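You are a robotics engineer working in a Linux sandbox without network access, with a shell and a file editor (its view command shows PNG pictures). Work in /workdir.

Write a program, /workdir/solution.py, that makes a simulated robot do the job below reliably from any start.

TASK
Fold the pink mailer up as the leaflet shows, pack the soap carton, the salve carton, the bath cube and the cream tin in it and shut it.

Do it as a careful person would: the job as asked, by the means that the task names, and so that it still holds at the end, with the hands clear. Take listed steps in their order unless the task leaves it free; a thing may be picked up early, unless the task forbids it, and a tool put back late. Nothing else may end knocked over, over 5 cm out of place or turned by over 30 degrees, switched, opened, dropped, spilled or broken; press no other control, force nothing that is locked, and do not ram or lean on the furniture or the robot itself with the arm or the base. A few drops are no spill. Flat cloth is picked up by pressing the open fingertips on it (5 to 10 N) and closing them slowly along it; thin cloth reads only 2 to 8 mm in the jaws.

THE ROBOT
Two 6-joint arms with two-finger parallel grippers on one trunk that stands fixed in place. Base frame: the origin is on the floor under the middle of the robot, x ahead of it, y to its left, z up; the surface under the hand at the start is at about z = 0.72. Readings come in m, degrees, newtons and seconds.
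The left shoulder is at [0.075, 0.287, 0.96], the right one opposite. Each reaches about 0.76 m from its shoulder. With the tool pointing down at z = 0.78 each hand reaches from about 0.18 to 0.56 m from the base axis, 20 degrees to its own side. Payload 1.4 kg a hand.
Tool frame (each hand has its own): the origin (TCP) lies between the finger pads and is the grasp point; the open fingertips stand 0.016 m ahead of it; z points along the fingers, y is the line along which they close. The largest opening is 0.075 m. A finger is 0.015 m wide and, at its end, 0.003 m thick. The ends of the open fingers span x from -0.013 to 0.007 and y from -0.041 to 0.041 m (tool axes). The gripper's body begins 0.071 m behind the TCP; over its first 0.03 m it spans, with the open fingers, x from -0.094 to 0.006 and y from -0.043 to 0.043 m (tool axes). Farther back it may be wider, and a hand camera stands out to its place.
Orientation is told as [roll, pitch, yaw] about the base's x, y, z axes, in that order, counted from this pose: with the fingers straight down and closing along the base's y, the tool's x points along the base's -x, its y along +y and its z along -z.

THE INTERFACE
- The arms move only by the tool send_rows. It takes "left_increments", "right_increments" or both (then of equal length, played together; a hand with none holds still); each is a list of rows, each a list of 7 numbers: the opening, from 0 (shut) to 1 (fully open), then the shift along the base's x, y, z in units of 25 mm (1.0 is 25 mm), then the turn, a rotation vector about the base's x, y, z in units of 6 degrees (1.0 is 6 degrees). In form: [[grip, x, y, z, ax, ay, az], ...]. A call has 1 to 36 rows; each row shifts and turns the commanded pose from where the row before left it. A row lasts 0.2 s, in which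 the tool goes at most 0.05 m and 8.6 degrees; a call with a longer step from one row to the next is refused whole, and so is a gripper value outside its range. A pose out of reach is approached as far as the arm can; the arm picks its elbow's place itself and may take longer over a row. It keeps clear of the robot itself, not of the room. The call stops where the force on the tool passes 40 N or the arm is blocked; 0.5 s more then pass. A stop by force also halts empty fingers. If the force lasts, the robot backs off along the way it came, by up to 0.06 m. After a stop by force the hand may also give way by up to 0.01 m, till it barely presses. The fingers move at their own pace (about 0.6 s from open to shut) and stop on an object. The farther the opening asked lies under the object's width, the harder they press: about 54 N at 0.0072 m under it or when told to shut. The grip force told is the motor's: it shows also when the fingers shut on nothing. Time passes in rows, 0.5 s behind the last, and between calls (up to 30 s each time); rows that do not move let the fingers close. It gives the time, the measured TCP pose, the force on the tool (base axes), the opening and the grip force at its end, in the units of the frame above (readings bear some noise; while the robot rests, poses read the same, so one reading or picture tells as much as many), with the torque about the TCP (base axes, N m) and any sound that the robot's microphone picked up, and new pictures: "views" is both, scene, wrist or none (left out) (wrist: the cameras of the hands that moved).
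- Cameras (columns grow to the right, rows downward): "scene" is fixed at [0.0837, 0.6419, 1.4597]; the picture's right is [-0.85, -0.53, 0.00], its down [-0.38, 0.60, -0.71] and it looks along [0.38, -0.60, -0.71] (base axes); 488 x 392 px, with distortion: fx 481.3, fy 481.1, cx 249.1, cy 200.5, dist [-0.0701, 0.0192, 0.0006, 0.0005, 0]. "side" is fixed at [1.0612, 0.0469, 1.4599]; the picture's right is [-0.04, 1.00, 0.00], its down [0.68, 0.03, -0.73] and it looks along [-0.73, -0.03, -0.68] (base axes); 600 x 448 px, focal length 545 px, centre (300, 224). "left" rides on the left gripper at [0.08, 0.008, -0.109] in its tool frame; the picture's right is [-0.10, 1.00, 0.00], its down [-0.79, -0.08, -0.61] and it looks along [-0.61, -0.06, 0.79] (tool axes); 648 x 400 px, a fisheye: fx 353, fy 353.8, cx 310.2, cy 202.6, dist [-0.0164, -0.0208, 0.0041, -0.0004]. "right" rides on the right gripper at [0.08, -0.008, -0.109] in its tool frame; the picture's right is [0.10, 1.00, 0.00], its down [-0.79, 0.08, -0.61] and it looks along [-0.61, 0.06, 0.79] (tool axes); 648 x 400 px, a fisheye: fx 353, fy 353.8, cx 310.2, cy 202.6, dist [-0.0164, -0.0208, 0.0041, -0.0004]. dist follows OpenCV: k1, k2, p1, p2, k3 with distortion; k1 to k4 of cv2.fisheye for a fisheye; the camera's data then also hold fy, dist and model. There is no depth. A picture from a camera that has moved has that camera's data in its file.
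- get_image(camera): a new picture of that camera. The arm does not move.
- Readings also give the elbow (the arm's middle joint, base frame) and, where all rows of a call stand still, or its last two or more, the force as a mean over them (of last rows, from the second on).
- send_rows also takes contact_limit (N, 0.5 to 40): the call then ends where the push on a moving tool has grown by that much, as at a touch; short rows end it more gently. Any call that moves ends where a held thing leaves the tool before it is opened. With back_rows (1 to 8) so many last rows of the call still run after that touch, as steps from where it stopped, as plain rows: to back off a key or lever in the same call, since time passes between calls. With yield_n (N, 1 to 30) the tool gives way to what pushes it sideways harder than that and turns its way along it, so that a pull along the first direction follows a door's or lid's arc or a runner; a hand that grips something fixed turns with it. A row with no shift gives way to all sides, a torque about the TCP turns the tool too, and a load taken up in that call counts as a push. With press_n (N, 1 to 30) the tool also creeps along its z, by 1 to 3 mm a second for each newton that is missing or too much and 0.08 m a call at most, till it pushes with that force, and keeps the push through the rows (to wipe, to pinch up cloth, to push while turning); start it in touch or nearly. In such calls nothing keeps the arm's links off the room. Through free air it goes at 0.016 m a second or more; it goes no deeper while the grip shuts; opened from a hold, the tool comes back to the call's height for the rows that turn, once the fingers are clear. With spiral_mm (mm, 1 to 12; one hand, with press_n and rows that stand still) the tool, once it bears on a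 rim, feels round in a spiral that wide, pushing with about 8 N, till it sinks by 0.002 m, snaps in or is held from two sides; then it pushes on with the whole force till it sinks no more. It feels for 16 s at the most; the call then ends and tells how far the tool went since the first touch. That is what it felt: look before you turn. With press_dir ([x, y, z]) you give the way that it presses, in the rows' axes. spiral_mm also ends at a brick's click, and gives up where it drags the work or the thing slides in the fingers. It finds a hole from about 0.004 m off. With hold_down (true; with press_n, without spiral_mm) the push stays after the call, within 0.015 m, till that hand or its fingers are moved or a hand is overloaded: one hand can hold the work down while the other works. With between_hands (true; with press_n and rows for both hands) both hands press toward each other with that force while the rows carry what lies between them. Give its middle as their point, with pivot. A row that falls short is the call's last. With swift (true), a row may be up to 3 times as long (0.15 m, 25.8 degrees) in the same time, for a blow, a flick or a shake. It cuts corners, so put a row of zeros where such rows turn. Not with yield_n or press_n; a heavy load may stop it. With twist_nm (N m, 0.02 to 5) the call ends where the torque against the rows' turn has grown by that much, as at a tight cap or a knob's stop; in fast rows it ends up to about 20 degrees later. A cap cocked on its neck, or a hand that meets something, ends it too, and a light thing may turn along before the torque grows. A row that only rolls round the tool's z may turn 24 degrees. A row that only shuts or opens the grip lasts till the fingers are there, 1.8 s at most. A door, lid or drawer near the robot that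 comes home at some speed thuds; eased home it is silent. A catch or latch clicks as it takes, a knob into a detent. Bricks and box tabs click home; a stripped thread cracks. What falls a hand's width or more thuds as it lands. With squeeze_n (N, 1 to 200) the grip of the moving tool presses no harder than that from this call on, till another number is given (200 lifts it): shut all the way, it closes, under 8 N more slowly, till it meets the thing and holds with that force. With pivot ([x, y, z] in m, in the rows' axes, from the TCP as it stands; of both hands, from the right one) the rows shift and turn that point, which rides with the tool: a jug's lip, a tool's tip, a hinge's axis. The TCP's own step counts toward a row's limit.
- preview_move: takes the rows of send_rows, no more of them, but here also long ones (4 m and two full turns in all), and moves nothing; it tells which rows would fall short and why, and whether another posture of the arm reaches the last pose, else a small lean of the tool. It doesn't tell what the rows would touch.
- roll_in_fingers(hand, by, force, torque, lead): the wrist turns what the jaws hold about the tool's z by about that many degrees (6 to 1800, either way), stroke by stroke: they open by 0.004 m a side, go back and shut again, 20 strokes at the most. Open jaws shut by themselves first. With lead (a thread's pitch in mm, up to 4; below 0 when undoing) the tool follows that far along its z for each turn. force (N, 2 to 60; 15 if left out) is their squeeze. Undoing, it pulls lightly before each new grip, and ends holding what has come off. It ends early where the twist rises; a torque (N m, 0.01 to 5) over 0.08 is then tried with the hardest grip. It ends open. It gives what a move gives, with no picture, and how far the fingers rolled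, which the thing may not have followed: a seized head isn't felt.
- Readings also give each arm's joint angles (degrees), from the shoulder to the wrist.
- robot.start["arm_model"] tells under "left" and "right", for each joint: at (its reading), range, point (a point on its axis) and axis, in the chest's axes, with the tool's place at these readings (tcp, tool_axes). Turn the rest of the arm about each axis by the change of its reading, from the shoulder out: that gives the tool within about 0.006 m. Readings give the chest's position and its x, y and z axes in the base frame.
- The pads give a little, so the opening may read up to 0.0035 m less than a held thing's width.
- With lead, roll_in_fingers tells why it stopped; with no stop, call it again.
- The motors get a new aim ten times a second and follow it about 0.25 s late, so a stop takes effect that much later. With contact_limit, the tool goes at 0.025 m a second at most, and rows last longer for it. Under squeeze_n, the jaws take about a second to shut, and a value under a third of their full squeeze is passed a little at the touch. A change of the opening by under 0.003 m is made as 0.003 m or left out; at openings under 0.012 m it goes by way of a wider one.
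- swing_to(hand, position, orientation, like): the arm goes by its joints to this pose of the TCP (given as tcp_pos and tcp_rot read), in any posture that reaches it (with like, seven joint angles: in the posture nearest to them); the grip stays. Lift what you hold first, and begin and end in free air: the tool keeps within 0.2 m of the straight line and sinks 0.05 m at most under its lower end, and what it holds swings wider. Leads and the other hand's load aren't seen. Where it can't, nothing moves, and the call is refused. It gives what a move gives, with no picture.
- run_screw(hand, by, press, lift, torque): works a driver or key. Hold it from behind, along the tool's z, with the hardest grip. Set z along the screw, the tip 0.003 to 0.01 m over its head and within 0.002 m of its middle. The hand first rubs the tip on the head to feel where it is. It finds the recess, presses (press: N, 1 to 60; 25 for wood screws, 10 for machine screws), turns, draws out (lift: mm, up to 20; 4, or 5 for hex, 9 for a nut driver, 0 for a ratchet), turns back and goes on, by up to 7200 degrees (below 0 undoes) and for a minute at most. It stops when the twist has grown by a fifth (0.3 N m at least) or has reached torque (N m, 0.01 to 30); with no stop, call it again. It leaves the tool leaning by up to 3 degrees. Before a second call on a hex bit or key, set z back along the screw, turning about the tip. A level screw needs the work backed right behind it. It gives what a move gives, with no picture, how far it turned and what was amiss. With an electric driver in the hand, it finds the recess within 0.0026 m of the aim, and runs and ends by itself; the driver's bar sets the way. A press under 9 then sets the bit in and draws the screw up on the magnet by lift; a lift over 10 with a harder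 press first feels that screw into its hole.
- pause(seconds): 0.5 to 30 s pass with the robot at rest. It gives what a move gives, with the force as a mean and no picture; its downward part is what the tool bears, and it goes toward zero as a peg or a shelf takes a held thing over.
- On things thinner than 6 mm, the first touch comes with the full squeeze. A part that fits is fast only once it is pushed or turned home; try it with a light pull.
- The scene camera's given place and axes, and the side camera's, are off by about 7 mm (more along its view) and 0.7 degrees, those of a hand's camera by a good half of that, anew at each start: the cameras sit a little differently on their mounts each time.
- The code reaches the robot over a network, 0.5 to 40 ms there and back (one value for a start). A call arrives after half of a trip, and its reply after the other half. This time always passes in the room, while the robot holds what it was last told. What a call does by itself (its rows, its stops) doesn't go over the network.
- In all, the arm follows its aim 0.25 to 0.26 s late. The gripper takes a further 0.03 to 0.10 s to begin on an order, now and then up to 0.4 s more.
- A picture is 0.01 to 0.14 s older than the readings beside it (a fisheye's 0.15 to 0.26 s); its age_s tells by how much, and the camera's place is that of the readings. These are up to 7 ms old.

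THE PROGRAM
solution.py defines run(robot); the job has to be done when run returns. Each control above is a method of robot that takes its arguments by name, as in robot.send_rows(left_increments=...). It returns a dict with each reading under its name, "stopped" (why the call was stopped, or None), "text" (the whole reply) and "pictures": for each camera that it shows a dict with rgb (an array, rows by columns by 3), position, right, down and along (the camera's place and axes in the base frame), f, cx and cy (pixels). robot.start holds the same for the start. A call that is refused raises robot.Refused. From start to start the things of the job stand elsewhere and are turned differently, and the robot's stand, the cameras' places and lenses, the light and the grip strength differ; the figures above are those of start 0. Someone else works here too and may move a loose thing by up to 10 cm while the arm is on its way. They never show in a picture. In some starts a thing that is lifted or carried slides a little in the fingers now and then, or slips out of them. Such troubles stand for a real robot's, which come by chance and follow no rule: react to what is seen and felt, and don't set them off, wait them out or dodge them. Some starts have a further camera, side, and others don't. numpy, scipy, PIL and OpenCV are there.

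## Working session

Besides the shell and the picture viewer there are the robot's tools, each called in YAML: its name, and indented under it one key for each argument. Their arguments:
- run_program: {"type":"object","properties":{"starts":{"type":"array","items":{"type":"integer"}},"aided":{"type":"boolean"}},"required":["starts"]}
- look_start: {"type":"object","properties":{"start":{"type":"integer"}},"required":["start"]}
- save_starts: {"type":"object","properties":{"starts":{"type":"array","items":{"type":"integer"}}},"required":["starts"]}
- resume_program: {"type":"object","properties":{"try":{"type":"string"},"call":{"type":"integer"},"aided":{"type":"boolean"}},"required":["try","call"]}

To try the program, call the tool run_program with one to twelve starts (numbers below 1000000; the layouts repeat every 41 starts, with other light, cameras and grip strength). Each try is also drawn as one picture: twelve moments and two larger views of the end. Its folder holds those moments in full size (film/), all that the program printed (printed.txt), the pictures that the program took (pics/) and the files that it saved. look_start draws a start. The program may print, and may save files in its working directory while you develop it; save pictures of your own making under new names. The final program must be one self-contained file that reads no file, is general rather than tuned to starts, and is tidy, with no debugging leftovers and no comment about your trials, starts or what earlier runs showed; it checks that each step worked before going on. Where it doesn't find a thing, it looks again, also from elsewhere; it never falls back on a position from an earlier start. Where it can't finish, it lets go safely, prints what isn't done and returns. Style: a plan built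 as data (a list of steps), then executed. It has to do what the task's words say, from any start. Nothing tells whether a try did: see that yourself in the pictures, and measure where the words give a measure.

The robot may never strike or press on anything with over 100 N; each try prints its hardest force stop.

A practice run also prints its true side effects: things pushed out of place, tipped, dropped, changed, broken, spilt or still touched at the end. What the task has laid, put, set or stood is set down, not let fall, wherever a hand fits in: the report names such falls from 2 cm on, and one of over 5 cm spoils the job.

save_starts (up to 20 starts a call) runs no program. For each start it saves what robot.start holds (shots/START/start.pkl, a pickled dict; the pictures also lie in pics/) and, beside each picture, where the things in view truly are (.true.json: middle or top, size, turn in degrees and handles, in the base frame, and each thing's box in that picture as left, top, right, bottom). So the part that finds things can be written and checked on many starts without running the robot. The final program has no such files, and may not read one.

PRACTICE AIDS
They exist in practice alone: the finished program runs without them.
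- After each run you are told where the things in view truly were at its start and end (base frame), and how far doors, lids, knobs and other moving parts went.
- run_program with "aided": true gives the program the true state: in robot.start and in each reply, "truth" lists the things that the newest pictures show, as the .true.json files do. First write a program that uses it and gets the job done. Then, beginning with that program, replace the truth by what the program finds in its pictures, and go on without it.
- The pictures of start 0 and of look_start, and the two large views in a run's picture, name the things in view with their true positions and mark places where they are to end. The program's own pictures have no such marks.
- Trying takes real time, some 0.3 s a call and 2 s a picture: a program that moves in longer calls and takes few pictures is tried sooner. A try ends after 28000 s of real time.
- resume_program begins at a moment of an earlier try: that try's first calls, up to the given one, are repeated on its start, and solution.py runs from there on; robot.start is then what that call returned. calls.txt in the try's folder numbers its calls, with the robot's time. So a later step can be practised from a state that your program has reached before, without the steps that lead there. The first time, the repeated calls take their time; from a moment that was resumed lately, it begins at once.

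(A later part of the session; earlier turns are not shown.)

run_program:
  starts: [3,13,2,24,5,9,12,18]
  aided: true

```text
start 3: the program ran to its end; ended at 897 s after 453 calls; force stops 0; side effects: none; picture: runs/116_start3/film.png
truly, at the start (base frame, m): pink mailer middle [0.449, 0.122, 0.721], turned -95.0 degrees; soap carton middle [0.391, 0.396, 0.73], turned -108.0 degrees; pink mailer inside top [0.453, 0.121, 0.723], turned -95.0 degrees; salve carton middle [0.347, -0.232, 0.73], turned -91.0 degrees; bath cube middle [0.456, 0.406, 0.731], turned -93.0 degrees; cream tin middle [0.476, -0.248, 0.729], turned -112.0 degrees; pink mailer right front ear middle [0.356, 0.011, 0.721], turned to -0.0 degrees (shut 90.0, open 0.0); pink mailer right inner wall middle [0.431, -0.069, 0.721], turned to 0.0 degrees (shut 90.0, open 0.0); pink mailer right wall top middle [0.434, -0.037, 0.721], turned to 0.0 degrees (shut 90.0, open 0.0); pink mailer right outer wall middle [0.437, -0.005, 0.721], turned to -0.0 degrees (shut 90.0, open 0.0); pink mailer right back ear middle [0.519, -0.004, 0.721], turned to 0.0 degrees (shut 90.0, open 0.0); pink mailer front wall middle [0.367, 0.13, 0.721], turned to 0.0 degrees (shut 90.0, open 0.0); pink mailer back wall middle [0.532, 0.114, 0.721], turned to -0.0 degrees (shut 90.0, open 0.0); pink mailer right lid wing middle [0.603, -0.002, 0.721], turned to 0.0 degrees (shut 90.0, open 0.0); pink mailer left front ear middle [0.379, 0.248, 0.721], turned to -0.0 degrees (shut 90.0, open 0.0); pink mailer lid middle [0.613, 0.106, 0.721], turned to -0.0 degrees (shut 90.0, open 0.0)
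truly, at the end (base frame, m): pink mailer middle [0.412, 0.003, 0.721], turned -90.0 degrees; soap carton middle [0.409, 0.049, 0.733], turned 180.0 degrees; pink mailer inside top [0.416, 0.003, 0.723], turned -90.0 degrees; salve carton middle [0.336, -0.291, 0.73], turned -90.0 degrees; bath cube middle [0.456, 0.406, 0.731], turned -93.0 degrees; cream tin middle [0.542, -0.309, 0.729], turned -110.0 degrees; pink mailer left lid wing middle [0.469, 0.11, 0.833], turned to 0.0 degrees (shut 90.0, open 0.0); pink mailer right lid wing middle [0.468, -0.106, 0.833], turned to -1.2 degrees (shut 90.0, open 0.0); pink mailer left wall top middle [0.413, 0.098, 0.779], turned to 93.4 degrees (shut 90.0, open 0.0); pink mailer right wall top middle [0.411, -0.093, 0.779], turned to 93.3 degrees (shut 90.0, open 0.0); pink mailer left outer wall middle [0.413, 0.101, 0.751], turned to 89.5 degrees (shut 90.0, open 0.0); pink mailer left inner wall middle [0.413, 0.094, 0.751], turned to 85.9 degrees (shut 90.0, open 0.0); pink mailer right outer wall middle [0.411, -0.096, 0.751], turned to 89.5 degrees (shut 90.0, open 0.0); pink mailer right inner wall middle [0.411, -0.089, 0.751], turned to 86.0 degrees (shut 90.0, open 0.0); pink mailer left front ear middle [0.382, 0.098, 0.749], turned to 89.5 degrees (shut 90.0, open 0.0); pink mailer tuck flap middle [0.47, 0.002, 0.91], turned to -0.0 degrees (shut 90.0, open 0.0)
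truly, parts that move: pink mailer right front ear turns from 90 (shut) to 0 (open) degrees: -0 at the start, -1.1 to 160.9 on the way, 89.5 at the end; pink mailer right inner wall turns from 90 (shut) to 0 (open) degrees: 0 at the start, 0 to 110.2 on the way, 86 at the end; pink mailer right wall top turns from 90 (shut) to 0 (open) degrees: 0 at the start, -0.4 to 96.9 on the way, 93.3 at the end; pink mailer right outer wall turns from 90 (shut) to 0 (open) degrees: -0 at the start, -0.1 to 90.4 on the way, 89.5 at the end; pink mailer right back ear turns from 90 (shut) to 0 (open) degrees: 0 at the start, -1.2 to 154.5 on the way, 89.5 at the end; pink mailer front wall turns from 90 (shut) to 0 (open) degrees: 0 at the start, 0 to 139.2 on the way, 89.1 at the end; pink mailer back wall turns from 90 (shut) to 0 (open) degrees: -0 at the start, -0 to 138.3 on the way, 89.2 at the end; pink mailer right lid wing turns from 90 (shut) to 0 (open) degrees: 0 at the start, -3 to 0 on the way, -1.2 at the end
pack the soap carton: the soap carton does not show at its place
pack the soap carton: the left hand cannot reach [417.  44.  52.]
STOPPED could not pack the soap carton
end [8] call 453 t 896 real 1705 cpu 78 pics 195

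start 13: the program ran to its end; ended at 826 s after 426 calls; force stops 0; side effects: none; picture: runs/116_start13/film.png
truly, at the start (base frame, m): pink mailer middle [0.468, 0.018, 0.721], turned -120.0 degrees; soap carton middle [0.482, 0.367, 0.73], turned -86.0 degrees; pink mailer inside top [0.471, 0.016, 0.723], turned -120.0 degrees; salve carton middle [0.476, -0.241, 0.73], turned -54.0 degrees; bath cube middle [0.547, 0.392, 0.731], turned -83.0 degrees; cream tin middle [0.554, -0.264, 0.729], turned -85.0 degrees; pink mailer right front ear middle [0.337, -0.043, 0.721], turned to -0.0 degrees (shut 90.0, open 0.0); pink mailer right inner wall middle [0.371, -0.147, 0.721], turned to 0.0 degrees (shut 90.0, open 0.0); pink mailer right wall top middle [0.387, -0.12, 0.721], turned to 0.0 degrees (shut 90.0, open 0.0); pink mailer right outer wall middle [0.403, -0.092, 0.721], turned to -0.0 degrees (shut 90.0, open 0.0); pink mailer front wall middle [0.397, 0.06, 0.721], turned to 0.0 degrees (shut 90.0, open 0.0); pink mailer right back ear middle [0.478, -0.125, 0.721], turned to 0.0 degrees (shut 90.0, open 0.0); pink mailer back wall middle [0.54, -0.024, 0.721], turned to -0.0 degrees (shut 90.0, open 0.0); pink mailer left front ear middle [0.458, 0.162, 0.721], turned to -0.0 degrees (shut 90.0, open 0.0); pink mailer right lid wing middle [0.555, -0.159, 0.721], turned to 0.0 degrees (shut 90.0, open 0.0); pink mailer left outer wall middle [0.533, 0.128, 0.721], turned to -0.0 degrees (shut 90.0, open 0.0)
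truly, at the end (base frame, m): pink mailer middle [0.439, -0.005, 0.721], turned -90.0 degrees; soap carton middle [0.461, 0.433, 0.73], turned -86.0 degrees; pink mailer inside top [0.443, -0.005, 0.723], turned -90.0 degrees; salve carton middle [0.594, -0.344, 0.73], turned -54.0 degrees; bath cube middle [0.547, 0.392, 0.731], turned -83.0 degrees; cream tin middle [0.595, -0.242, 0.729], turned -85.0 degrees; pink mailer right lid wing middle [0.523, -0.114, 0.828], turned to 0.0 degrees (shut 90.0, open 0.0); pink mailer right inner wall middle [0.438, -0.145, 0.773], turned to 23.2 degrees (shut 90.0, open 0.0); pink mailer right wall top middle [0.438, -0.158, 0.744], turned to 73.7 degrees (shut 90.0, open 0.0); pink mailer right back ear middle [0.477, -0.104, 0.754], turned to 79.8 degrees (shut 90.0, open 0.0); pink mailer right outer wall middle [0.438, -0.131, 0.731], turned to 19.0 degrees (shut 90.0, open 0.0); pink mailer right front ear middle [0.404, -0.103, 0.752], turned to 81.0 degrees (shut 90.0, open 0.0); pink mailer left front ear middle [0.404, 0.094, 0.752], turned to 81.5 degrees (shut 90.0, open 0.0); pink mailer tuck flap middle [0.545, -0.005, 0.902], turned to 0.0 degrees (shut 90.0, open 0.0); pink mailer lid middle [0.523, -0.005, 0.828], turned to -0.3 degrees (shut 90.0, open 0.0); pink mailer left inner wall middle [0.439, 0.186, 0.729], turned to 13.5 degrees (shut 90.0, open 0.0)
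truly, parts that move: pink mailer right front ear turns from 90 (shut) to 0 (open) degrees: -0 at the start, -34.9 to 158.2 on the way, 81 at the end; pink mailer right inner wall turns from 90 (shut) to 0 (open) degrees: 0 at the start, 0 to 50.4 on the way, 23.2 at the end; pink mailer right wall top turns from 90 (shut) to 0 (open) degrees: 0 at the start, -0.4 to 129 on the way, 73.7 at the end; pink mailer right outer wall turns from 90 (shut) to 0 (open) degrees: -0 at the start, -0.7 to 89.2 on the way, 19 at the end; pink mailer front wall turns from 90 (shut) to 0 (open) degrees: 0 at the start, 0 to 139.6 on the way, 82 at the end; pink mailer right back ear turns from 90 (shut) to 0 (open) degrees: 0 at the start, -1.2 to 155.7 on the way, 79.8 at the end; pink mailer back wall turns from 90 (shut) to 0 (open) degrees: -0 at the start, -0 to 137.2 on the way, 74.2 at the end; pink mailer left front ear turns from 90 (shut) to 0 (open) degrees: -0 at the start, -1.2 to 158.6 on the way, 81.5 at the end
fold the right side wall: the side wall does not close
fold the right side wall: the side wall does not close
STOPPED could not fold the right side wall
end [6] call 426 t 826 real 1496 cpu 70 pics 190

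start 2: the program ran to its end; ended at 855 s after 434 calls; force stops 0; side effects: none; picture: runs/116_start2/film.png
truly, at the start (base frame, m): pink mailer middle [0.351, -0.02, 0.721], turned -103.0 degrees; soap carton middle [0.295, 0.247, 0.73], turned -81.0 degrees; pink mailer inside top [0.355, -0.02, 0.723], turned -103.0 degrees; salve carton middle [0.32, -0.34, 0.73], turned -90.0 degrees; bath cube middle [0.399, 0.29, 0.731], turned -84.0 degrees; cream tin middle [0.435, -0.328, 0.729], turned -97.0 degrees; pink mailer right back ear middle [0.405, -0.153, 0.721], turned to 0.0 degrees (shut 90.0, open 0.0); pink mailer right outer wall middle [0.323, -0.144, 0.721], turned to -0.0 degrees (shut 90.0, open 0.0); pink mailer right wall top middle [0.316, -0.176, 0.721], turned to 0.0 degrees (shut 90.0, open 0.0); pink mailer right inner wall middle [0.309, -0.207, 0.721], turned to 0.0 degrees (shut 90.0, open 0.0); pink mailer right front ear middle [0.245, -0.117, 0.721], turned to -0.0 degrees (shut 90.0, open 0.0); pink mailer right lid wing middle [0.488, -0.161, 0.721], turned to 0.0 degrees (shut 90.0, open 0.0); pink mailer back wall middle [0.432, -0.038, 0.721], turned to -0.0 degrees (shut 90.0, open 0.0); pink mailer left front ear middle [0.298, 0.114, 0.721], turned to -0.0 degrees (shut 90.0, open 0.0); pink mailer lid middle [0.512, -0.056, 0.721], turned to -0.0 degrees (shut 90.0, open 0.0); pink mailer front wall middle [0.27, -0.001, 0.721], turned to 0.0 degrees (shut 90.0, open 0.0)
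truly, at the end (base frame, m): pink mailer middle [0.423, -0.02, 0.721], turned -91.0 degrees; soap carton middle [0.423, 0.026, 0.733], turned -1.0 degrees; pink mailer inside top [0.427, -0.021, 0.723], turned -91.0 degrees; salve carton middle [0.292, -0.378, 0.73], turned -90.0 degrees; bath cube middle [0.385, 0.338, 0.731], turned -85.0 degrees; cream tin middle [0.441, -0.364, 0.729], turned -97.0 degrees; pink mailer left lid wing middle [0.481, 0.086, 0.833], turned to 0.0 degrees (shut 90.0, open 0.0); pink mailer right lid wing middle [0.476, -0.13, 0.833], turned to 0.0 degrees (shut 90.0, open 0.0); pink mailer left wall top middle [0.425, 0.075, 0.779], turned to 93.7 degrees (shut 90.0, open 0.0); pink mailer right wall top middle [0.42, -0.116, 0.779], turned to 93.7 degrees (shut 90.0, open 0.0); pink mailer left outer wall middle [0.425, 0.078, 0.751], turned to 89.5 degrees (shut 90.0, open 0.0); pink mailer right back ear middle [0.451, -0.116, 0.749], turned to 89.5 degrees (shut 90.0, open 0.0); pink mailer left inner wall middle [0.425, 0.071, 0.751], turned to 85.6 degrees (shut 90.0, open 0.0); pink mailer right outer wall middle [0.42, -0.119, 0.751], turned to 89.6 degrees (shut 90.0, open 0.0); pink mailer right inner wall middle [0.421, -0.112, 0.751], turned to 86.2 degrees (shut 90.0, open 0.0); pink mailer tuck flap middle [0.48, -0.022, 0.91], turned to -0.0 degrees (shut 90.0, open 0.0)
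truly, parts that move: pink mailer right back ear turns from 90 (shut) to 0 (open) degrees: 0 at the start, -28.5 to 155.6 on the way, 89.5 at the end; pink mailer right outer wall turns from 90 (shut) to 0 (open) degrees: -0 at the start, -0.1 to 90.4 on the way, 89.6 at the end; pink mailer right wall top turns from 90 (shut) to 0 (open) degrees: 0 at the start, -0.4 to 106.1 on the way, 93.7 at the end; pink mailer right inner wall turns from 90 (shut) to 0 (open) degrees: 0 at the start, 0 to 111.5 on the way, 86.2 at the end; pink mailer right front ear turns from 90 (shut) to 0 (open) degrees: -0 at the start, -35.1 to 159.8 on the way, 89.5 at the end; pink mailer right lid wing turns from 90 (shut) to 0 (open) degrees: 0 at the start, 0 to 0 on the way, 0 at the end; pink mailer back wall turns from 90 (shut) to 0 (open) degrees: -0 at the start, -0 to 137.8 on the way, 89.2 at the end; pink mailer left front ear turns from 90 (shut) to 0 (open) degrees: -0 at the start, -1.2 to 159.6 on the way, 89.5 at the end
pack the soap carton: the soap carton does not show at its place
pack the soap carton: the left hand cannot reach [435.  28.  52.]
STOPPED could not pack the soap carton
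end [8] call 434 t 855 real 1619 cpu 68 pics 176

start 24: the program ran to its end; ended at 725 s after 357 calls; force stops 0; side effects: none; picture: runs/116_start24/film.png
truly, at the start (base frame, m): pink mailer middle [0.267, 0.03, 0.721], turned -66.0 degrees; soap carton middle [0.255, 0.352, 0.73], turned -65.0 degrees; pink mailer inside top [0.27, 0.032, 0.723], turned -66.0 degrees; salve carton middle [0.257, -0.205, 0.73], turned -112.0 degrees; bath cube middle [0.343, 0.391, 0.731], turned -112.0 degrees; cream tin middle [0.37, -0.261, 0.729], turned -101.0 degrees; pink mailer left lid wing middle [0.372, 0.196, 0.721], turned to 0.0 degrees (shut 90.0, open 0.0); pink mailer left back ear middle [0.292, 0.172, 0.721], turned to 0.0 degrees (shut 90.0, open 0.0); pink mailer lid middle [0.416, 0.098, 0.721], turned to -0.0 degrees (shut 90.0, open 0.0); pink mailer left outer wall middle [0.214, 0.146, 0.721], turned to -0.0 degrees (shut 90.0, open 0.0); pink mailer back wall middle [0.342, 0.064, 0.721], turned to -0.0 degrees (shut 90.0, open 0.0); pink mailer left wall top middle [0.201, 0.176, 0.721], turned to 0.0 degrees (shut 90.0, open 0.0); pink mailer left inner wall middle [0.188, 0.204, 0.721], turned to 0.0 degrees (shut 90.0, open 0.0); pink mailer right front ear middle [0.241, -0.112, 0.721], turned to -0.0 degrees (shut 90.0, open 0.0); pink mailer right outer wall middle [0.319, -0.086, 0.721], turned to -0.0 degrees (shut 90.0, open 0.0); pink mailer tuck flap middle [0.487, 0.13, 0.721], turned to -0.0 degrees (shut 90.0, open 0.0)
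truly, at the end (base frame, m): pink mailer middle [0.433, -0.011, 0.721], turned -81.0 degrees; soap carton middle [0.319, 0.483, 0.73], turned -35.0 degrees; pink mailer inside top [0.437, -0.011, 0.723], turned -81.0 degrees; salve carton middle [0.254, -0.337, 0.73], turned -110.0 degrees; bath cube middle [0.343, 0.391, 0.731], turned -112.0 degrees; cream tin middle [0.326, -0.279, 0.729], turned -102.0 degrees; pink mailer right inner wall middle [0.454, -0.145, 0.791], turned to 13.2 degrees (shut 90.0, open 0.0); pink mailer left lid wing middle [0.498, 0.108, 0.829], turned to 0.0 degrees (shut 90.0, open 0.0); pink mailer right lid wing middle [0.532, -0.106, 0.829], turned to 0.0 degrees (shut 90.0, open 0.0); pink mailer right wall top middle [0.455, -0.154, 0.76], turned to 57.2 degrees (shut 90.0, open 0.0); pink mailer right outer wall middle [0.452, -0.132, 0.739], turned to 37.3 degrees (shut 90.0, open 0.0); pink mailer right back ear middle [0.486, -0.103, 0.754], turned to 80.3 degrees (shut 90.0, open 0.0); pink mailer right front ear middle [0.414, -0.113, 0.752], turned to 83.7 degrees (shut 90.0, open 0.0); pink mailer left inner wall middle [0.404, 0.177, 0.728], turned to 13.6 degrees (shut 90.0, open 0.0); pink mailer left back ear middle [0.456, 0.094, 0.754], turned to 76.0 degrees (shut 90.0, open 0.0); pink mailer left wall top middle [0.408, 0.147, 0.722], turned to -0.5 degrees (shut 90.0, open 0.0)
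truly, parts that move: pink mailer left lid wing turns from 90 (shut) to 0 (open) degrees: 0 at the start, 0 to 0.1 on the way, 0 at the end; pink mailer left back ear turns from 90 (shut) to 0 (open) degrees: 0 at the start, -29.8 to 152.1 on the way, 76 at the end; pink mailer lid turns from 90 (shut) to 0 (open) degrees: -0 at the start, -0.7 to 0.1 on the way, -0.7 at the end; pink mailer left outer wall turns from 90 (shut) to 0 (open) degrees: -0 at the start, -0.1 to 0.7 on the way, 0.1 at the end; pink mailer back wall turns from 90 (shut) to 0 (open) degrees: -0 at the start, -0 to 137.9 on the way, 75.8 at the end; pink mailer left wall top turns from 90 (shut) to 0 (open) degrees: 0 at the start, -0.5 to 0.3 on the way, -0.5 at the end; pink mailer left inner wall turns from 90 (shut) to 0 (open) degrees: 0 at the start, 0 to 37.5 on the way, 13.6 at the end; pink mailer right front ear turns from 90 (shut) to 0 (open) degrees: -0 at the start, -35.2 to 163.1 on the way, 83.7 at the end
fold the right side wall: the side wall does not close
fold the right side wall: the mailer has moved
STOPPED could not fold the right side wall
end [6] call 357 t 725 real 1290 cpu 64 pics 154

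start 5: the program ran to its end; ended at 870 s after 432 calls; force stops 0; side effects: none; picture: runs/116_start5/film.png
truly, at the start (base frame, m): pink mailer middle [0.445, 0.012, 0.721], turned -55.0 degrees; soap carton middle [0.414, 0.303, 0.73], turned -86.0 degrees; pink mailer inside top [0.448, 0.014, 0.723], turned -55.0 degrees; salve carton middle [0.397, -0.268, 0.73], turned -78.0 degrees; bath cube middle [0.497, 0.337, 0.731], turned -71.0 degrees; cream tin middle [0.521, -0.277, 0.729], turned -77.0 degrees; pink mailer left wall top middle [0.352, 0.142, 0.721], turned to 0.0 degrees (shut 90.0, open 0.0); pink mailer left inner wall middle [0.334, 0.168, 0.721], turned to 0.0 degrees (shut 90.0, open 0.0); pink mailer left outer wall middle [0.371, 0.116, 0.721], turned to -0.0 degrees (shut 90.0, open 0.0); pink mailer front wall middle [0.377, -0.036, 0.721], turned to 0.0 degrees (shut 90.0, open 0.0); pink mailer left back ear middle [0.443, 0.156, 0.721], turned to 0.0 degrees (shut 90.0, open 0.0); pink mailer left front ear middle [0.31, 0.061, 0.721], turned to -0.0 degrees (shut 90.0, open 0.0); pink mailer right front ear middle [0.447, -0.132, 0.721], turned to -0.0 degrees (shut 90.0, open 0.0); pink mailer left lid wing middle [0.517, 0.195, 0.721], turned to 0.0 degrees (shut 90.0, open 0.0); pink mailer back wall middle [0.513, 0.06, 0.721], turned to -0.0 degrees (shut 90.0, open 0.0); pink mailer right outer wall middle [0.519, -0.092, 0.721], turned to -0.0 degrees (shut 90.0, open 0.0)
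truly, at the end (base frame, m): pink mailer middle [0.421, -0.033, 0.721], turned -94.0 degrees; soap carton middle [0.424, 0.011, 0.733], turned 175.0 degrees; pink mailer inside top [0.425, -0.033, 0.723], turned -94.0 degrees; salve carton middle [0.414, -0.406, 0.73], turned -78.0 degrees; bath cube middle [0.497, 0.337, 0.731], turned -71.0 degrees; cream tin middle [0.574, -0.269, 0.729], turned -77.0 degrees; pink mailer right lid wing middle [0.47, -0.145, 0.833], turned to 0.0 degrees (shut 90.0, open 0.0); pink mailer left lid wing middle [0.484, 0.071, 0.833], turned to 0.0 degrees (shut 90.0, open 0.0); pink mailer left wall top middle [0.428, 0.062, 0.779], turned to 94.6 degrees (shut 90.0, open 0.0); pink mailer right wall top middle [0.415, -0.128, 0.779], turned to 94.5 degrees (shut 90.0, open 0.0); pink mailer left outer wall middle [0.428, 0.065, 0.751], turned to 89.5 degrees (shut 90.0, open 0.0); pink mailer right back ear middle [0.445, -0.13, 0.749], turned to 89.5 degrees (shut 90.0, open 0.0); pink mailer left back ear middle [0.458, 0.06, 0.749], turned to 89.5 degrees (shut 90.0, open 0.0); pink mailer left inner wall middle [0.427, 0.058, 0.75], turned to 84.6 degrees (shut 90.0, open 0.0); pink mailer right outer wall middle [0.414, -0.131, 0.751], turned to 89.6 degrees (shut 90.0, open 0.0); pink mailer right inner wall middle [0.415, -0.125, 0.75], turned to 85.9 degrees (shut 90.0, open 0.0)
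truly, parts that move: pink mailer left wall top turns from 90 (shut) to 0 (open) degrees: 0 at the start, -0.2 to 100.9 on the way, 94.6 at the end; pink mailer left inner wall turns from 90 (shut) to 0 (open) degrees: 0 at the start, -0.1 to 107.5 on the way, 84.6 at the end; pink mailer left outer wall turns from 90 (shut) to 0 (open) degrees: -0 at the start, -0.2 to 90.4 on the way, 89.5 at the end; pink mailer front wall turns from 90 (shut) to 0 (open) degrees: 0 at the start, 0 to 139.1 on the way, 89.2 at the end; pink mailer left back ear turns from 90 (shut) to 0 (open) degrees: 0 at the start, -28.7 to 158.7 on the way, 89.5 at the end; pink mailer left front ear turns from 90 (shut) to 0 (open) degrees: -0 at the start, -1.2 to 157.7 on the way, 89.5 at the end; pink mailer right front ear turns from 90 (shut) to 0 (open) degrees: -0 at the start, -34.5 to 162.3 on the way, 89.5 at the end; pink mailer left lid wing turns from 90 (shut) to 0 (open) degrees: 0 at the start, 0 to 0.1 on the way, 0 at the end
pack the soap carton: the soap carton has slipped out
pack the soap carton: the soap carton does not show at its place
STOPPED could not pack the soap carton
end [8] call 432 t 870 real 1640 cpu 69 pics 180

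start 9: the program ran to its end; ended at 757 s after 379 calls; force stops 0; side effects: none; picture: runs/116_start9/film.png
truly, at the start (base frame, m): pink mailer middle [0.476, 0.05, 0.721], turned -71.0 degrees; soap carton middle [0.402, 0.414, 0.73], turned -78.0 degrees; pink mailer inside top [0.48, 0.052, 0.723], turned -71.0 degrees; salve carton middle [0.422, -0.249, 0.73], turned -111.0 degrees; bath cube middle [0.515, 0.401, 0.731], turned -109.0 degrees; cream tin middle [0.53, -0.235, 0.729], turned -97.0 degrees; pink mailer left front ear middle [0.36, 0.135, 0.721], turned to -0.0 degrees (shut 90.0, open 0.0); pink mailer left inner wall middle [0.412, 0.231, 0.721], turned to 0.0 degrees (shut 90.0, open 0.0); pink mailer left wall top middle [0.423, 0.201, 0.721], turned to 0.0 degrees (shut 90.0, open 0.0); pink mailer left outer wall middle [0.434, 0.17, 0.721], turned to -0.0 degrees (shut 90.0, open 0.0); pink mailer right front ear middle [0.439, -0.089, 0.721], turned to -0.0 degrees (shut 90.0, open 0.0); pink mailer front wall middle [0.398, 0.023, 0.721], turned to 0.0 degrees (shut 90.0, open 0.0); pink mailer left back ear middle [0.514, 0.189, 0.721], turned to 0.0 degrees (shut 90.0, open 0.0); pink mailer right outer wall middle [0.519, -0.07, 0.721], turned to -0.0 degrees (shut 90.0, open 0.0); pink mailer right wall top middle [0.529, -0.101, 0.721], turned to 0.0 degrees (shut 90.0, open 0.0); pink mailer right inner wall middle [0.54, -0.131, 0.721], turned to 0.0 degrees (shut 90.0, open 0.0)
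truly, at the end (base frame, m): pink mailer middle [0.43, -0.019, 0.721], turned -90.0 degrees; soap carton middle [0.402, 0.414, 0.73], turned -78.0 degrees; pink mailer inside top [0.434, -0.019, 0.723], turned -90.0 degrees; salve carton middle [0.538, -0.347, 0.73], turned -110.0 degrees; bath cube middle [0.515, 0.401, 0.731], turned -109.0 degrees; cream tin middle [0.58, -0.231, 0.729], turned -96.0 degrees; pink mailer right inner wall middle [0.431, -0.136, 0.796], turned to 15.4 degrees (shut 90.0, open 0.0); pink mailer right wall top middle [0.431, -0.153, 0.77], turned to 58.2 degrees (shut 90.0, open 0.0); pink mailer right front ear middle [0.396, -0.118, 0.752], turned to 82.4 degrees (shut 90.0, open 0.0); pink mailer right lid wing middle [0.507, -0.127, 0.83], turned to 0.0 degrees (shut 90.0, open 0.0); pink mailer right outer wall middle [0.431, -0.136, 0.744], turned to 50.8 degrees (shut 90.0, open 0.0); pink mailer left front ear middle [0.394, 0.079, 0.752], turned to 80.5 degrees (shut 90.0, open 0.0); pink mailer right back ear middle [0.467, -0.118, 0.753], turned to 79.3 degrees (shut 90.0, open 0.0); pink mailer left inner wall middle [0.429, 0.171, 0.728], turned to 13.6 degrees (shut 90.0, open 0.0); pink mailer left wall top middle [0.429, 0.14, 0.722], turned to 0.4 degrees (shut 90.0, open 0.0); pink mailer left outer wall middle [0.429, 0.108, 0.722], turned to 0.0 degrees (shut 90.0, open 0.0)
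truly, parts that move: pink mailer left front ear turns from 90 (shut) to 0 (open) degrees: -0 at the start, -1.2 to 156.5 on the way, 80.5 at the end; pink mailer left inner wall turns from 90 (shut) to 0 (open) degrees: 0 at the start, 0 to 37.8 on the way, 13.6 at the end; pink mailer left wall top turns from 90 (shut) to 0 (open) degrees: 0 at the start, -0.5 to 0.4 on the way, 0.4 at the end; pink mailer left outer wall turns from 90 (shut) to 0 (open) degrees: -0 at the start, -0.1 to 0.8 on the way, 0 at the end; pink mailer right front ear turns from 90 (shut) to 0 (open) degrees: -0 at the start, -34.3 to 159.6 on the way, 82.4 at the end; pink mailer front wall turns from 90 (shut) to 0 (open) degrees: 0 at the start, -0.1 to 139.4 on the way, 81.8 at the end; pink mailer left back ear turns from 90 (shut) to 0 (open) degrees: 0 at the start, -29.4 to 155.5 on the way, 76.4 at the end; pink mailer right outer wall turns from 90 (shut) to 0 (open) degrees: -0 at the start, -0.1 to 89.6 on the way, 50.8 at the end
fold the right side wall: the side wall does not close
fold the right side wall: the side wall does not close
STOPPED could not fold the right side wall
end [6] call 379 t 757 real 1394 cpu 64 pics 167

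start 12: the program ran to its end; ended at 325 s after 191 calls; force stops 0; side effects: none; picture: runs/116_start12/film.png
truly, at the start (base frame, m): pink mailer middle [0.452, -0.045, 0.721], turned -134.0 degrees; soap carton middle [0.397, 0.222, 0.73], turned -66.0 degrees; pink mailer inside top [0.455, -0.048, 0.723], turned -134.0 degrees; salve carton middle [0.431, -0.346, 0.73], turned -79.0 degrees; bath cube middle [0.496, 0.255, 0.731], turned -84.0 degrees; cream tin middle [0.515, -0.387, 0.729], turned -104.0 degrees; pink mailer front wall middle [0.392, 0.012, 0.721], turned to 0.0 degrees (shut 90.0, open 0.0); pink mailer right inner wall middle [0.319, -0.184, 0.721], turned to 0.0 degrees (shut 90.0, open 0.0); pink mailer right wall top middle [0.341, -0.161, 0.721], turned to 0.0 degrees (shut 90.0, open 0.0); pink mailer right outer wall middle [0.363, -0.137, 0.721], turned to -0.0 degrees (shut 90.0, open 0.0); pink mailer right back ear middle [0.429, -0.187, 0.721], turned to 0.0 degrees (shut 90.0, open 0.0); pink mailer left front ear middle [0.475, 0.097, 0.721], turned to -0.0 degrees (shut 90.0, open 0.0); pink mailer right front ear middle [0.311, -0.074, 0.721], turned to -0.0 degrees (shut 90.0, open 0.0); pink mailer right lid wing middle [0.496, -0.238, 0.721], turned to 0.0 degrees (shut 90.0, open 0.0); pink mailer left outer wall middle [0.54, 0.047, 0.721], turned to -0.0 degrees (shut 90.0, open 0.0); pink mailer back wall middle [0.512, -0.103, 0.721], turned to -0.0 degrees (shut 90.0, open 0.0)
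truly, at the end (base frame, m): pink mailer middle [0.393, -0.045, 0.721], turned -119.0 degrees; soap carton middle [0.471, 0.292, 0.741], turned -58.0 degrees; pink mailer inside top [0.396, -0.047, 0.723], turned -119.0 degrees; salve carton middle [0.447, -0.451, 0.73], turned -79.0 degrees; bath cube middle [0.493, 0.245, 0.731], turned -77.0 degrees; cream tin middle [0.515, -0.387, 0.729], turned -104.0 degrees; pink mailer right lid wing middle [0.408, -0.177, 0.83], turned to 0.1 degrees (shut 90.0, open 0.0); pink mailer right back ear middle [0.388, -0.178, 0.749], turned to 0.2 degrees (shut 90.0, open 0.0); pink mailer tuck flap middle [0.473, -0.089, 0.906], turned to -0.0 degrees (shut 90.0, open 0.0); pink mailer right inner wall middle [0.301, -0.214, 0.723], turned to -0.0 degrees (shut 90.0, open 0.0); pink mailer right wall top middle [0.316, -0.186, 0.722], turned to 0.1 degrees (shut 90.0, open 0.0); pink mailer left inner wall middle [0.484, 0.123, 0.722], turned to -0.0 degrees (shut 90.0, open 0.0); pink mailer lid middle [0.459, -0.081, 0.83], turned to 0.0 degrees (shut 90.0, open 0.0); pink mailer right outer wall middle [0.332, -0.157, 0.722], turned to 0.7 degrees (shut 90.0, open 0.0); pink mailer left wall top middle [0.469, 0.095, 0.722], turned to 0.1 degrees (shut 90.0, open 0.0); pink mailer left front ear middle [0.378, 0.098, 0.722], turned to 0.1 degrees (shut 90.0, open 0.0)
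truly, parts that move: pink mailer front wall turns from 90 (shut) to 0 (open) degrees: 0 at the start, 0 to 1.4 on the way, 1.2 at the end; pink mailer right inner wall turns from 90 (shut) to 0 (open) degrees: 0 at the start, 0 to 0 on the way, -0 at the end; pink mailer right wall top turns from 90 (shut) to 0 (open) degrees: 0 at the start, 0 to 0.1 on the way, 0.1 at the end; pink mailer right outer wall turns from 90 (shut) to 0 (open) degrees: -0 at the start, -0 to 0.8 on the way, 0.7 at the end; pink mailer right back ear turns from 90 (shut) to 0 (open) degrees: 0 at the start, -28.7 to 66.6 on the way, 0.2 at the end; pink mailer left front ear turns from 90 (shut) to 0 (open) degrees: -0 at the start, -0 to 0.1 on the way, 0.1 at the end; pink mailer right front ear turns from 90 (shut) to 0 (open) degrees: -0 at the start, -0 to 0.5 on the way, 0.5 at the end; pink mailer right lid wing turns from 90 (shut) to 0 (open) degrees: 0 at the start, 0 to 0.1 on the way, 0.1 at the end
raise the front wall: the bath cube is not in the fingers
raise the front wall: the bath cube is not in the fingers
STOPPED could not raise the front wall
end [1] call 191 t 325 real 584 cpu 40 pics 89

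start 18: the program ran to its end; ended at 894 s after 465 calls; force stops 0; side effects: none; picture: runs/116_start18/film.png
truly, at the start (base frame, m): pink mailer middle [0.397, 0.05, 0.721], turned -119.0 degrees; soap carton middle [0.378, 0.358, 0.73], turned -66.0 degrees; pink mailer inside top [0.401, 0.048, 0.723], turned -119.0 degrees; salve carton middle [0.375, -0.199, 0.73], turned -91.0 degrees; bath cube middle [0.452, 0.382, 0.731], turned -86.0 degrees; cream tin middle [0.466, -0.254, 0.729], turned -100.0 degrees; pink mailer left front ear middle [0.382, 0.193, 0.721], turned to -0.0 degrees (shut 90.0, open 0.0); pink mailer front wall middle [0.324, 0.089, 0.721], turned to 0.0 degrees (shut 90.0, open 0.0); pink mailer left outer wall middle [0.458, 0.162, 0.721], turned to -0.0 degrees (shut 90.0, open 0.0); pink mailer right front ear middle [0.269, -0.015, 0.721], turned to -0.0 degrees (shut 90.0, open 0.0); pink mailer right wall top middle [0.321, -0.091, 0.721], turned to 0.0 degrees (shut 90.0, open 0.0); pink mailer right inner wall middle [0.305, -0.119, 0.721], turned to 0.0 degrees (shut 90.0, open 0.0); pink mailer left wall top middle [0.473, 0.19, 0.721], turned to 0.0 degrees (shut 90.0, open 0.0); pink mailer right outer wall middle [0.336, -0.062, 0.721], turned to -0.0 degrees (shut 90.0, open 0.0); pink mailer left inner wall middle [0.489, 0.218, 0.721], turned to 0.0 degrees (shut 90.0, open 0.0); pink mailer right back ear middle [0.412, -0.093, 0.721], turned to 0.0 degrees (shut 90.0, open 0.0)
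truly, at the end (base frame, m): pink mailer middle [0.416, -0.027, 0.721], turned -91.0 degrees; soap carton middle [0.433, 0.015, 0.733], turned -1.0 degrees; pink mailer inside top [0.42, -0.027, 0.723], turned -91.0 degrees; salve carton middle [0.386, -0.394, 0.73], turned -120.0 degrees; bath cube middle [0.452, 0.382, 0.731], turned -86.0 degrees; cream tin middle [0.532, -0.332, 0.729], turned -100.0 degrees; pink mailer right lid wing middle [0.472, -0.136, 0.833], turned to -1.2 degrees (shut 90.0, open 0.0); pink mailer left lid wing middle [0.474, 0.081, 0.833], turned to 0.0 degrees (shut 90.0, open 0.0); pink mailer left wall top middle [0.418, 0.068, 0.779], turned to 94.3 degrees (shut 90.0, open 0.0); pink mailer right wall top middle [0.415, -0.122, 0.779], turned to 92.8 degrees (shut 90.0, open 0.0); pink mailer left outer wall middle [0.418, 0.072, 0.751], turned to 89.5 degrees (shut 90.0, open 0.0); pink mailer right outer wall middle [0.415, -0.125, 0.751], turned to 89.5 degrees (shut 90.0, open 0.0); pink mailer left inner wall middle [0.418, 0.065, 0.751], turned to 85.0 degrees (shut 90.0, open 0.0); pink mailer right inner wall middle [0.415, -0.118, 0.751], turned to 86.5 degrees (shut 90.0, open 0.0); pink mailer tuck flap middle [0.475, -0.028, 0.91], turned to -0.0 degrees (shut 90.0, open 0.0); pink mailer lid middle [0.473, -0.028, 0.832], turned to -1.1 degrees (shut 90.0, open 0.0)
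truly, parts that move: pink mailer left front ear turns from 90 (shut) to 0 (open) degrees: -0 at the start, -35.6 to 159.6 on the way, 89.5 at the end; pink mailer front wall turns from 90 (shut) to 0 (open) degrees: 0 at the start, 0 to 139.8 on the way, 89.3 at the end; pink mailer left outer wall turns from 90 (shut) to 0 (open) degrees: -0 at the start, -0.1 to 90.4 on the way, 89.5 at the end; pink mailer right front ear turns from 90 (shut) to 0 (open) degrees: -0 at the start, -1.2 to 160.4 on the way, 89.5 at the end; pink mailer right wall top turns from 90 (shut) to 0 (open) degrees: 0 at the start, -0.4 to 95.3 on the way, 92.8 at the end; pink mailer right inner wall turns from 90 (shut) to 0 (open) degrees: 0 at the start, 0 to 111 on the way, 86.5 at the end; pink mailer left wall top turns from 90 (shut) to 0 (open) degrees: 0 at the start, -0.4 to 112.7 on the way, 94.3 at the end; pink mailer right outer wall turns from 90 (shut) to 0 (open) degrees: -0 at the start, -0.1 to 90.3 on the way, 89.5 at the end
pack the soap carton: the soap carton does not show at its place
pack the soap carton: the soap carton is not where it was seen
STOPPED could not pack the soap carton
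end [8] call 465 t 894 real 1713 cpu 76 pics 204
```

```bash
cd /workdir/runs; for s in 3 5 18; do echo == $s; sed -n '/^\[6\]/,$p' 116_start$s/out.txt | cut -c1-200; done; echo; cat 116_start12/out.txt | cut -c1-200
```

```text
== 3
[6] call 302 t 585 real 1076: fold the right side wall (right)
  306 look r at [419.  -4. -91.] moved [ 1.2 -0.5  0.1] ERR [ 1.3 -0.5  0.5]
  314 look r at [419.  -6. -91.] moved [ 0.7 -1.4  0. ] ERR [ 0.4 -0.6  0.5] Router 41(41) | RFear 88~87
  330 look l at [419.  -5. -91.] moved [ 0.8  1.  -0.1] ERR [1.2 0.4 0.3] | RFear 83~87 Rtop 51~55
   !! 335 fold_side:297/roll_in:245 stopped: stopped in row 12 (right hand): the held thing left the tool; the commanded pose is now th
   !! 341 fold_side:298/press_tabs:265 heard: click, click
  351 look lr at [419.  -4. -91.] moved [-0.4  1.2  0. ] ERR [1.4 3.  0.4] Router 88(90) | RFear 89~87 Rinner 85~90 Rtop 94~90 RBear 89~89 front 87~89 back 87~88
[7] call 351 t 701 real 1286: fold the left side wall (left)
  355 look r at [419.  -6. -91.] moved [ 0.1 -2.5 -0.1] ERR [1.5 0.5 0.3]
  361 look l at [418.  -2. -91.] moved [-0.4  3.2  0.1] ERR [ 1.  -0.1  0.5]
  367 look l at [418.  -2. -90.] moved [-0.5  2.   0.4] ERR [0.8 0.3 0.9] Louter 42(90) | LFear 90~90
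   !! 384 fold_side:298/press_tabs:264 heard: click, click
  395 look lr at [418.   1. -90.] moved [-0.   2.4  0.1] ERR [ 1.7  0.7 -0. ] Louter 87(90) | LBear 90~91 Ltop 93~90 Linner 86~90
[8] call 395 t 804 real 1571: pack the soap carton (left)
  395 pick_up left soap carton
    item [352. 429.  73.] [ 1.  -1.5 -0. ] w 41.7
  407 look l at [418.  -1. -90.] moved [-0.3 -1.5 -0. ] ERR [ 1.4 -0.8 -0. ]
pack the soap carton: the soap carton does not show at its place
  421 look lr at [418.  -0. -90.] moved [0.4 0.5 0.1] ERR [ 1.8 -0.3  1.1]
  421 set_aside soap carton
  421 pick_up left soap carton
    item [417.  48.  96.] [ 5.7 -5.1  5.8] w 75.0
pack the soap carton: the left hand cannot reach [417.  44.  52.]
  453 look lr at [416.   7. -90.] moved [-1.8  7.  -0.3] ERR [ 2.1 -0.3 -0.2]
STOPPED could not pack the soap carton
end [8] call 453 t 896 real 1705 cpu 78 pics 195
== 5
[6] call 293 t 578 real 1061: fold the right side wall (right)
  297 look r at [424. -34. -95.] moved [ 1.3  0.5 -0.1] ERR [-0.4 -0.5 -0.8]
  305 look r at [424. -35. -95.] moved [ 0.3 -0.9 -0.1] ERR [-1.8 -1.6 -0.8] Router 42(42) | RFear 89~95
  321 look l at [424. -34. -95.] moved [ 0.5  1.8 -0.1] ERR [-1.3  1.2 -0.9] | RFear 84~95 Rtop 59~55 Rinner 6~12
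   !! 329 fold_side:298/press_tabs:264 heard: click, click
  340 look lr at [423. -37. -95.] moved [-0.8 -2.6  0.1] ERR [-1.3 -0.3 -0.7] Router 88(90) | front 90~92 RFear 90~95 back 91~91 RBear 90~89 Rtop 94~90 Rinner 85~90
[7] call 340 t 693 real 1262: fold the left side wall (left)
  344 look r at [423. -38. -95.] moved [-0.7 -0.5 -0.1] ERR [-2.  -0.8 -0.8]
  350 look l at [423. -37. -95.] moved [ 0.   0.5 -0.1] ERR [-1.7 -0.1 -0.8]
  356 look l at [424. -36. -95.] moved [0.7 1.1 0.2] ERR [-1.   0.8 -0.6] Louter 42(89) | LFear 89~89
   !! 373 fold_side:298/press_tabs:264 heard: click, click
  384 look lr at [423. -37. -94.] moved [-0.8 -1.2  0.3] ERR [-0.7 -1.4 -0.3] Louter 88(90) | Ltop 95~90 Linner 85~90 LBear 90~91
[8] call 384 t 795 real 1537: pack the soap carton (left)
  384 pick_up left soap carton
    item [413. 371. 124.] [ 1.9  2.9 -0.4] w 41.6
   !! 392 carry_out:296/pack:132 stopped: stopped in row 8 (left hand): the held thing left the tool; the commanded pose is now the 
pack the soap carton: the soap carton has slipped out
  402 look lr at [423. -36. -94.] moved [0.3 0.7 0. ] ERR [-0.4 -0.7 -0.2]
  402 pick_up left soap carton
    item [401. 381. 102.] [2.4 1.4 0.5] w 41.6
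  418 look l at [424. -36. -94.] moved [0.8 0.4 0. ] ERR [ 0.4 -0.3 -0.2]
pack the soap carton: the soap carton does not show at its place
  432 look lr at [423. -37. -94.] moved [-1.2 -0.9 -0.1] ERR [-0.8 -1.2 -0.3]
STOPPED could not pack the soap carton
end [8] call 432 t 870 real 1640 cpu 69 pics 180
== 18
[6] call 291 t 555 real 1046: fold the right side wall (right)
  295 look r at [415. -22. -92.] moved [ 1.7 -1.4  0. ] ERR [-0.4 -0.6 -0.1]
  303 look r at [415. -23. -92.] moved [ 0.5 -1.4 -0. ] ERR [-1.8 -1.3 -0.2] Router 41(41) | RFear 88~95 back 68~69
  319 look l at [417. -21. -92.] moved [1.7 1.5 0.1] ERR [-0.1  1.2 -0.1] | RFear 83~95 Rtop 50~55
   !! 328 fold_side:298/press_tabs:265 heard: click, click
  339 look lr at [414. -22. -93.] moved [-1.5 -0.2 -0.9] ERR [-0.5  1.3 -1. ] Router 87(90) | front 90~92 RFear 90~95 Rtop 94~90 Rinner 85~90 RBear 90~91 back 91~90
[7] call 339 t 672 real 1258: fold the left side wall (left)
  343 look r at [414. -24. -92.] moved [-0.5 -2.   0.3] ERR [-1.  -0.7 -0.8]
  349 look l at [413. -23. -92.] moved [-0.8  0.2  0.3] ERR [-1.6  0.5 -0.6]
  355 look l at [414. -24. -92.] moved [ 0.1 -0.7  0.4] ERR [-1.1 -0.4 -0.3] Louter 41(89) | LFear 89~88
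   !! 372 fold_side:298/press_tabs:264 heard: click, click
  383 look lr at [414. -26. -92.] moved [-0.  -2.5  0.1] ERR [-1.1  0.1 -0.2] Louter 89(90) | Ltop 94~90 Linner 85~90 LBear 90~87
[8] call 383 t 771 real 1526: pack the soap carton (left)
  383 pick_up left soap carton
    item [347. 399. 115.] [-5.  17.5 -1.9] w 41.8
  399 look l at [414. -26. -92.] moved [ 0.5 -0.2 -0.2] ERR [-0.6 -0.  -0.4]
pack the soap carton: the soap carton does not show at its place
  413 look lr at [414. -26. -92.] moved [-0.1  0.6  0. ] ERR [-0.8  0.6 -0.3]
  413 set_aside soap carton
  413 pick_up left soap carton
    item [430.  10.   0.] [-3.5 -4.9  0.5] w 74.7
pack the soap carton: the soap carton is not where it was seen
  465 look lr at [416. -27. -91.] moved [ 2.2 -1.4  1. ] ERR [-0.6  0.1 -0.4]
STOPPED could not pack the soap carton
end [8] call 465 t 894 real 1713 cpu 76 pics 204

bearings 61 92 [ 448.  -44. -134.] [-3.6  0.8  0. ] table 350.0 775.0 -625.0 475.0 ['scene', 'side']
  items [395. 225. 113.][ 1.3  2.4 -0.7] [ 426. -345.  101.][-1.4  0.2 -0. ] [ 493.  258. -175.][ 0.7  2.2 -1.3] [ 509. -385.    0.][-2.3  1.5 14. ]
  plan [ 394.  -50. -119.] right [ 382.  124. -115.] left [420. -20. -94.] left
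[0] call 61 t 92 real 178: raise the back wall (right)
  61 drag [ 394.  -50. -119.]
  66 look r at [ 448.  -45. -134.] moved [-0.6 -0.6 -0. ] ERR [-0.6 -0.6 -0. ]
  72 look lr at [ 400.  -50. -122.] moved [ 0.5 -0.7 -1.1] ERR [-0.5  0.  -0.6]
  77 look lr at [ 394.  -49. -119.] moved [-0.2  0.9  0. ] ERR [-0.1  0.1 -0.3]
  86 look lr at [ 395.  -49. -119.] moved [ 0.7 -0.  -0.1] ERR [ 0.6  0.1 -0.4]
  86 set_aside salve carton
  86 pick_up right salve carton
    item [ 426. -348.  101.] [ 1.3 -2.2 -0. ] w 21.6
  101 look r at [ 395.  -49. -119.] moved [-0.4  0.6  0.1] ERR [ 0.2  0.6 -0.3]
  111 look r at [ 394.  -49. -119.] moved [-0.4 -0.  -0. ] ERR [-0.   0.3 -0.4] | RBear 15~15
  128 look lr at [ 389.  -44. -119.] moved [-5.8  5.3  0.6] ERR [-0.6  0.7  0.2] back 80(79) RBear 1(0) Rwing -1(0)
[1] call 128 t 240 real 455: raise the front wall (left)
  128 set_aside soap carton
  128 pick_up left soap carton
    item [394. 227. 113.] [ 2.2  5.3 -1.5] w 41.9
   !! 135 make_room:118/set_aside:108 stopped: stopped in row 15 (left hand): the held thing left the tool; the commanded pose is now the
  141 set_aside bath cube
  141 pick_up left bath cube
    item [491. 251.  34.] [ 2.4  4.  20.9] w 41.3
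raise the front wall: the bath cube is not in the fingers
  177 look lr at [ 391.  -44. -119.] moved [ 1.9 -0.4  0.1] ERR [1.4 0.3 0.3] front 2(1) LFear -0(0) Lwing -1(0)
  177 set_aside bath cube
  177 pick_up left bath cube
    item [490. 248. 104.] [0.6 2.7 0.7] w 44.1
raise the front wall: the bath cube is not in the fingers
  191 look lr at [ 390.  -43. -119.] moved [-1.   1.1  0.1] ERR [0.4 1.4 0.4] front 2(1) LFear 1(0) Lwing -1(0)
STOPPED could not raise the front wall
end [1] call 191 t 325 real 584 cpu 40 pics 89
```

```bash
cd /workdir/runs; for s in 13 24 9; do echo == $s; sed -n '/^\[6\]/,$p' 116_start$s/out.txt | cut -c1-200; done
```

```text
== 13
[6] call 330 t 624 real 1114: fold the right side wall (right)
  334 look r at [423. -24. -92.] moved [-0.1 -1.1  0.1] ERR [-0.3 -1.1  0.9]
  342 look r at [424. -25. -91.] moved [ 0.5 -1.3  0.1] ERR [-0.8 -1.9  1. ] Router 41(41) | RFear 89~88
  358 look l at [424. -23. -92.] moved [ 0.2  1.6 -0.2] ERR [0.5 0.7 0.8] | RFear 81~88 Rtop 54~55
fold the right side wall: the side wall does not close
  377 look lr at [434. -27. -86.] moved [10.  -3.1  5.6] ERR [ 0.4 -0.1  0.4] Router 37(38) | Rtop 45~60 front 82~84 back 77~78
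  377 drag [424. -20. -92.]
  382 look r at [434. -29. -86.] moved [ 0.3 -1.4  0.3] ERR [ 0.8 -1.4  0.7]
  388 look lr at [430. -25. -88.] moved [ 5.1 -3.7  3.6] ERR [-0.2 -0.4  0.7]
  393 look lr at [426. -21. -91.] moved [ 1.2 -1.   1.1] ERR [ 0.5 -0.3  1. ]
  402 look lr at [425. -21. -91.] moved [-0.9  0.8 -0.3] ERR [-0.5  0.5  0.7]
  407 look l at [425. -21. -91.] moved [ 0.3 -0.6  0. ] ERR [-0.2 -0.1  0.7]
fold the right side wall: the side wall does not close
  426 look lr at [438.  -9. -90.] moved [12.8 11.8  0.4] ERR [ 0.4 -0.9  0.1] Router 18(19) | Rinner 23~45 Rtop 74~60
STOPPED could not fold the right side wall
end [6] call 426 t 826 real 1496 cpu 70 pics 190
== 24
[6] call 293 t 580 real 1050: fold the right side wall (right)
  297 look r at [417. -26. -91.] moved [-0.   0.1  0.1] ERR [-0.3 -1.7 -0. ]
  305 look r at [418. -26. -91.] moved [ 0.8 -0.4  0.1] ERR [ 0.5 -2.2  0.1] Router 42(41)
  321 look l at [419. -26. -91.] moved [1.2 0.4 0.2] ERR [ 0.7 -0.7  0.3] | Rtop 53~55
fold the right side wall: the side wall does not close
  340 look lr at [427. -38. -85.] moved [  8.4 -11.5   6.2] ERR [ 0.5  0.5 -0.6] Router 37(39) | back 76~88 Rtop 44~60 front 82~83
  340 drag [418. -27. -91.]
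  345 look r at [433. -23. -82.] moved [ 5.9 15.1  3.1] ERR [ 0.4 -2.3 -0.6] | RFear 109~88 Rtop 57~60
fold the right side wall: the mailer has moved
  357 look lr at [433. -21. -82.] moved [ 0.2  1.8 -0.1] ERR [ 0.6 -0.5 -0.7] Router 35(37) | RFear 84~88
STOPPED could not fold the right side wall
end [6] call 357 t 725 real 1290 cpu 64 pics 154
== 9
[6] call 278 t 552 real 1015: fold the right side wall (right)
  282 look r at [416. -20. -94.] moved [ 1.6 -0.5  0. ] ERR [-1.8 -0.7 -0.5]
  290 look r at [415. -21. -94.] moved [ 0.1 -1.3  0.1] ERR [-2.5 -1.8 -0.5] Router 41(40) | RFear 88~87 Rinner 16~16
  306 look l at [417. -18. -94.] moved [1.4 3.9 0.1] ERR [-1.   2.1 -0.4] | RFear 82~87 Rtop 55~55
fold the right side wall: the side wall does not close
  325 look lr at [427. -15. -88.] moved [11.3  4.1  5.9] ERR [-1.5  1.2 -0.5] Router 49(50) | front 82~84
  325 drag [416. -20. -94.]
  330 look r at [427. -16. -88.] moved [-0.4 -1.  -0.1] ERR [-1.9  0.3 -0.6]
  336 look lr at [421. -19. -91.] moved [3.8 0.2 2.2] ERR [-1.7  0.3 -0.5]
  341 look lr at [418. -20. -92.] moved [1.9 0.4 1.4] ERR [-2.2  0.  -0.6]
  346 look lr at [416. -20. -93.] moved [0.  0.3 0.6] ERR [-2.3 -0.  -0.6]
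  355 look lr at [415. -20. -93.] moved [-1.1 -0.3  0.1] ERR [-3.4 -0.3 -0.5]
  360 look l at [416. -19. -93.] moved [ 0.9  1.  -0.1] ERR [-2.4  0.8 -0.6]
fold the right side wall: the side wall does not close
  379 look lr at [426. -18. -90.] moved [9.9 0.9 3.5] ERR [-1.  -0.9 -0.1] Router 49(51) | back 79~80
STOPPED could not fold the right side wall
end [6] call 379 t 757 real 1394 cpu 64 pics 167
```

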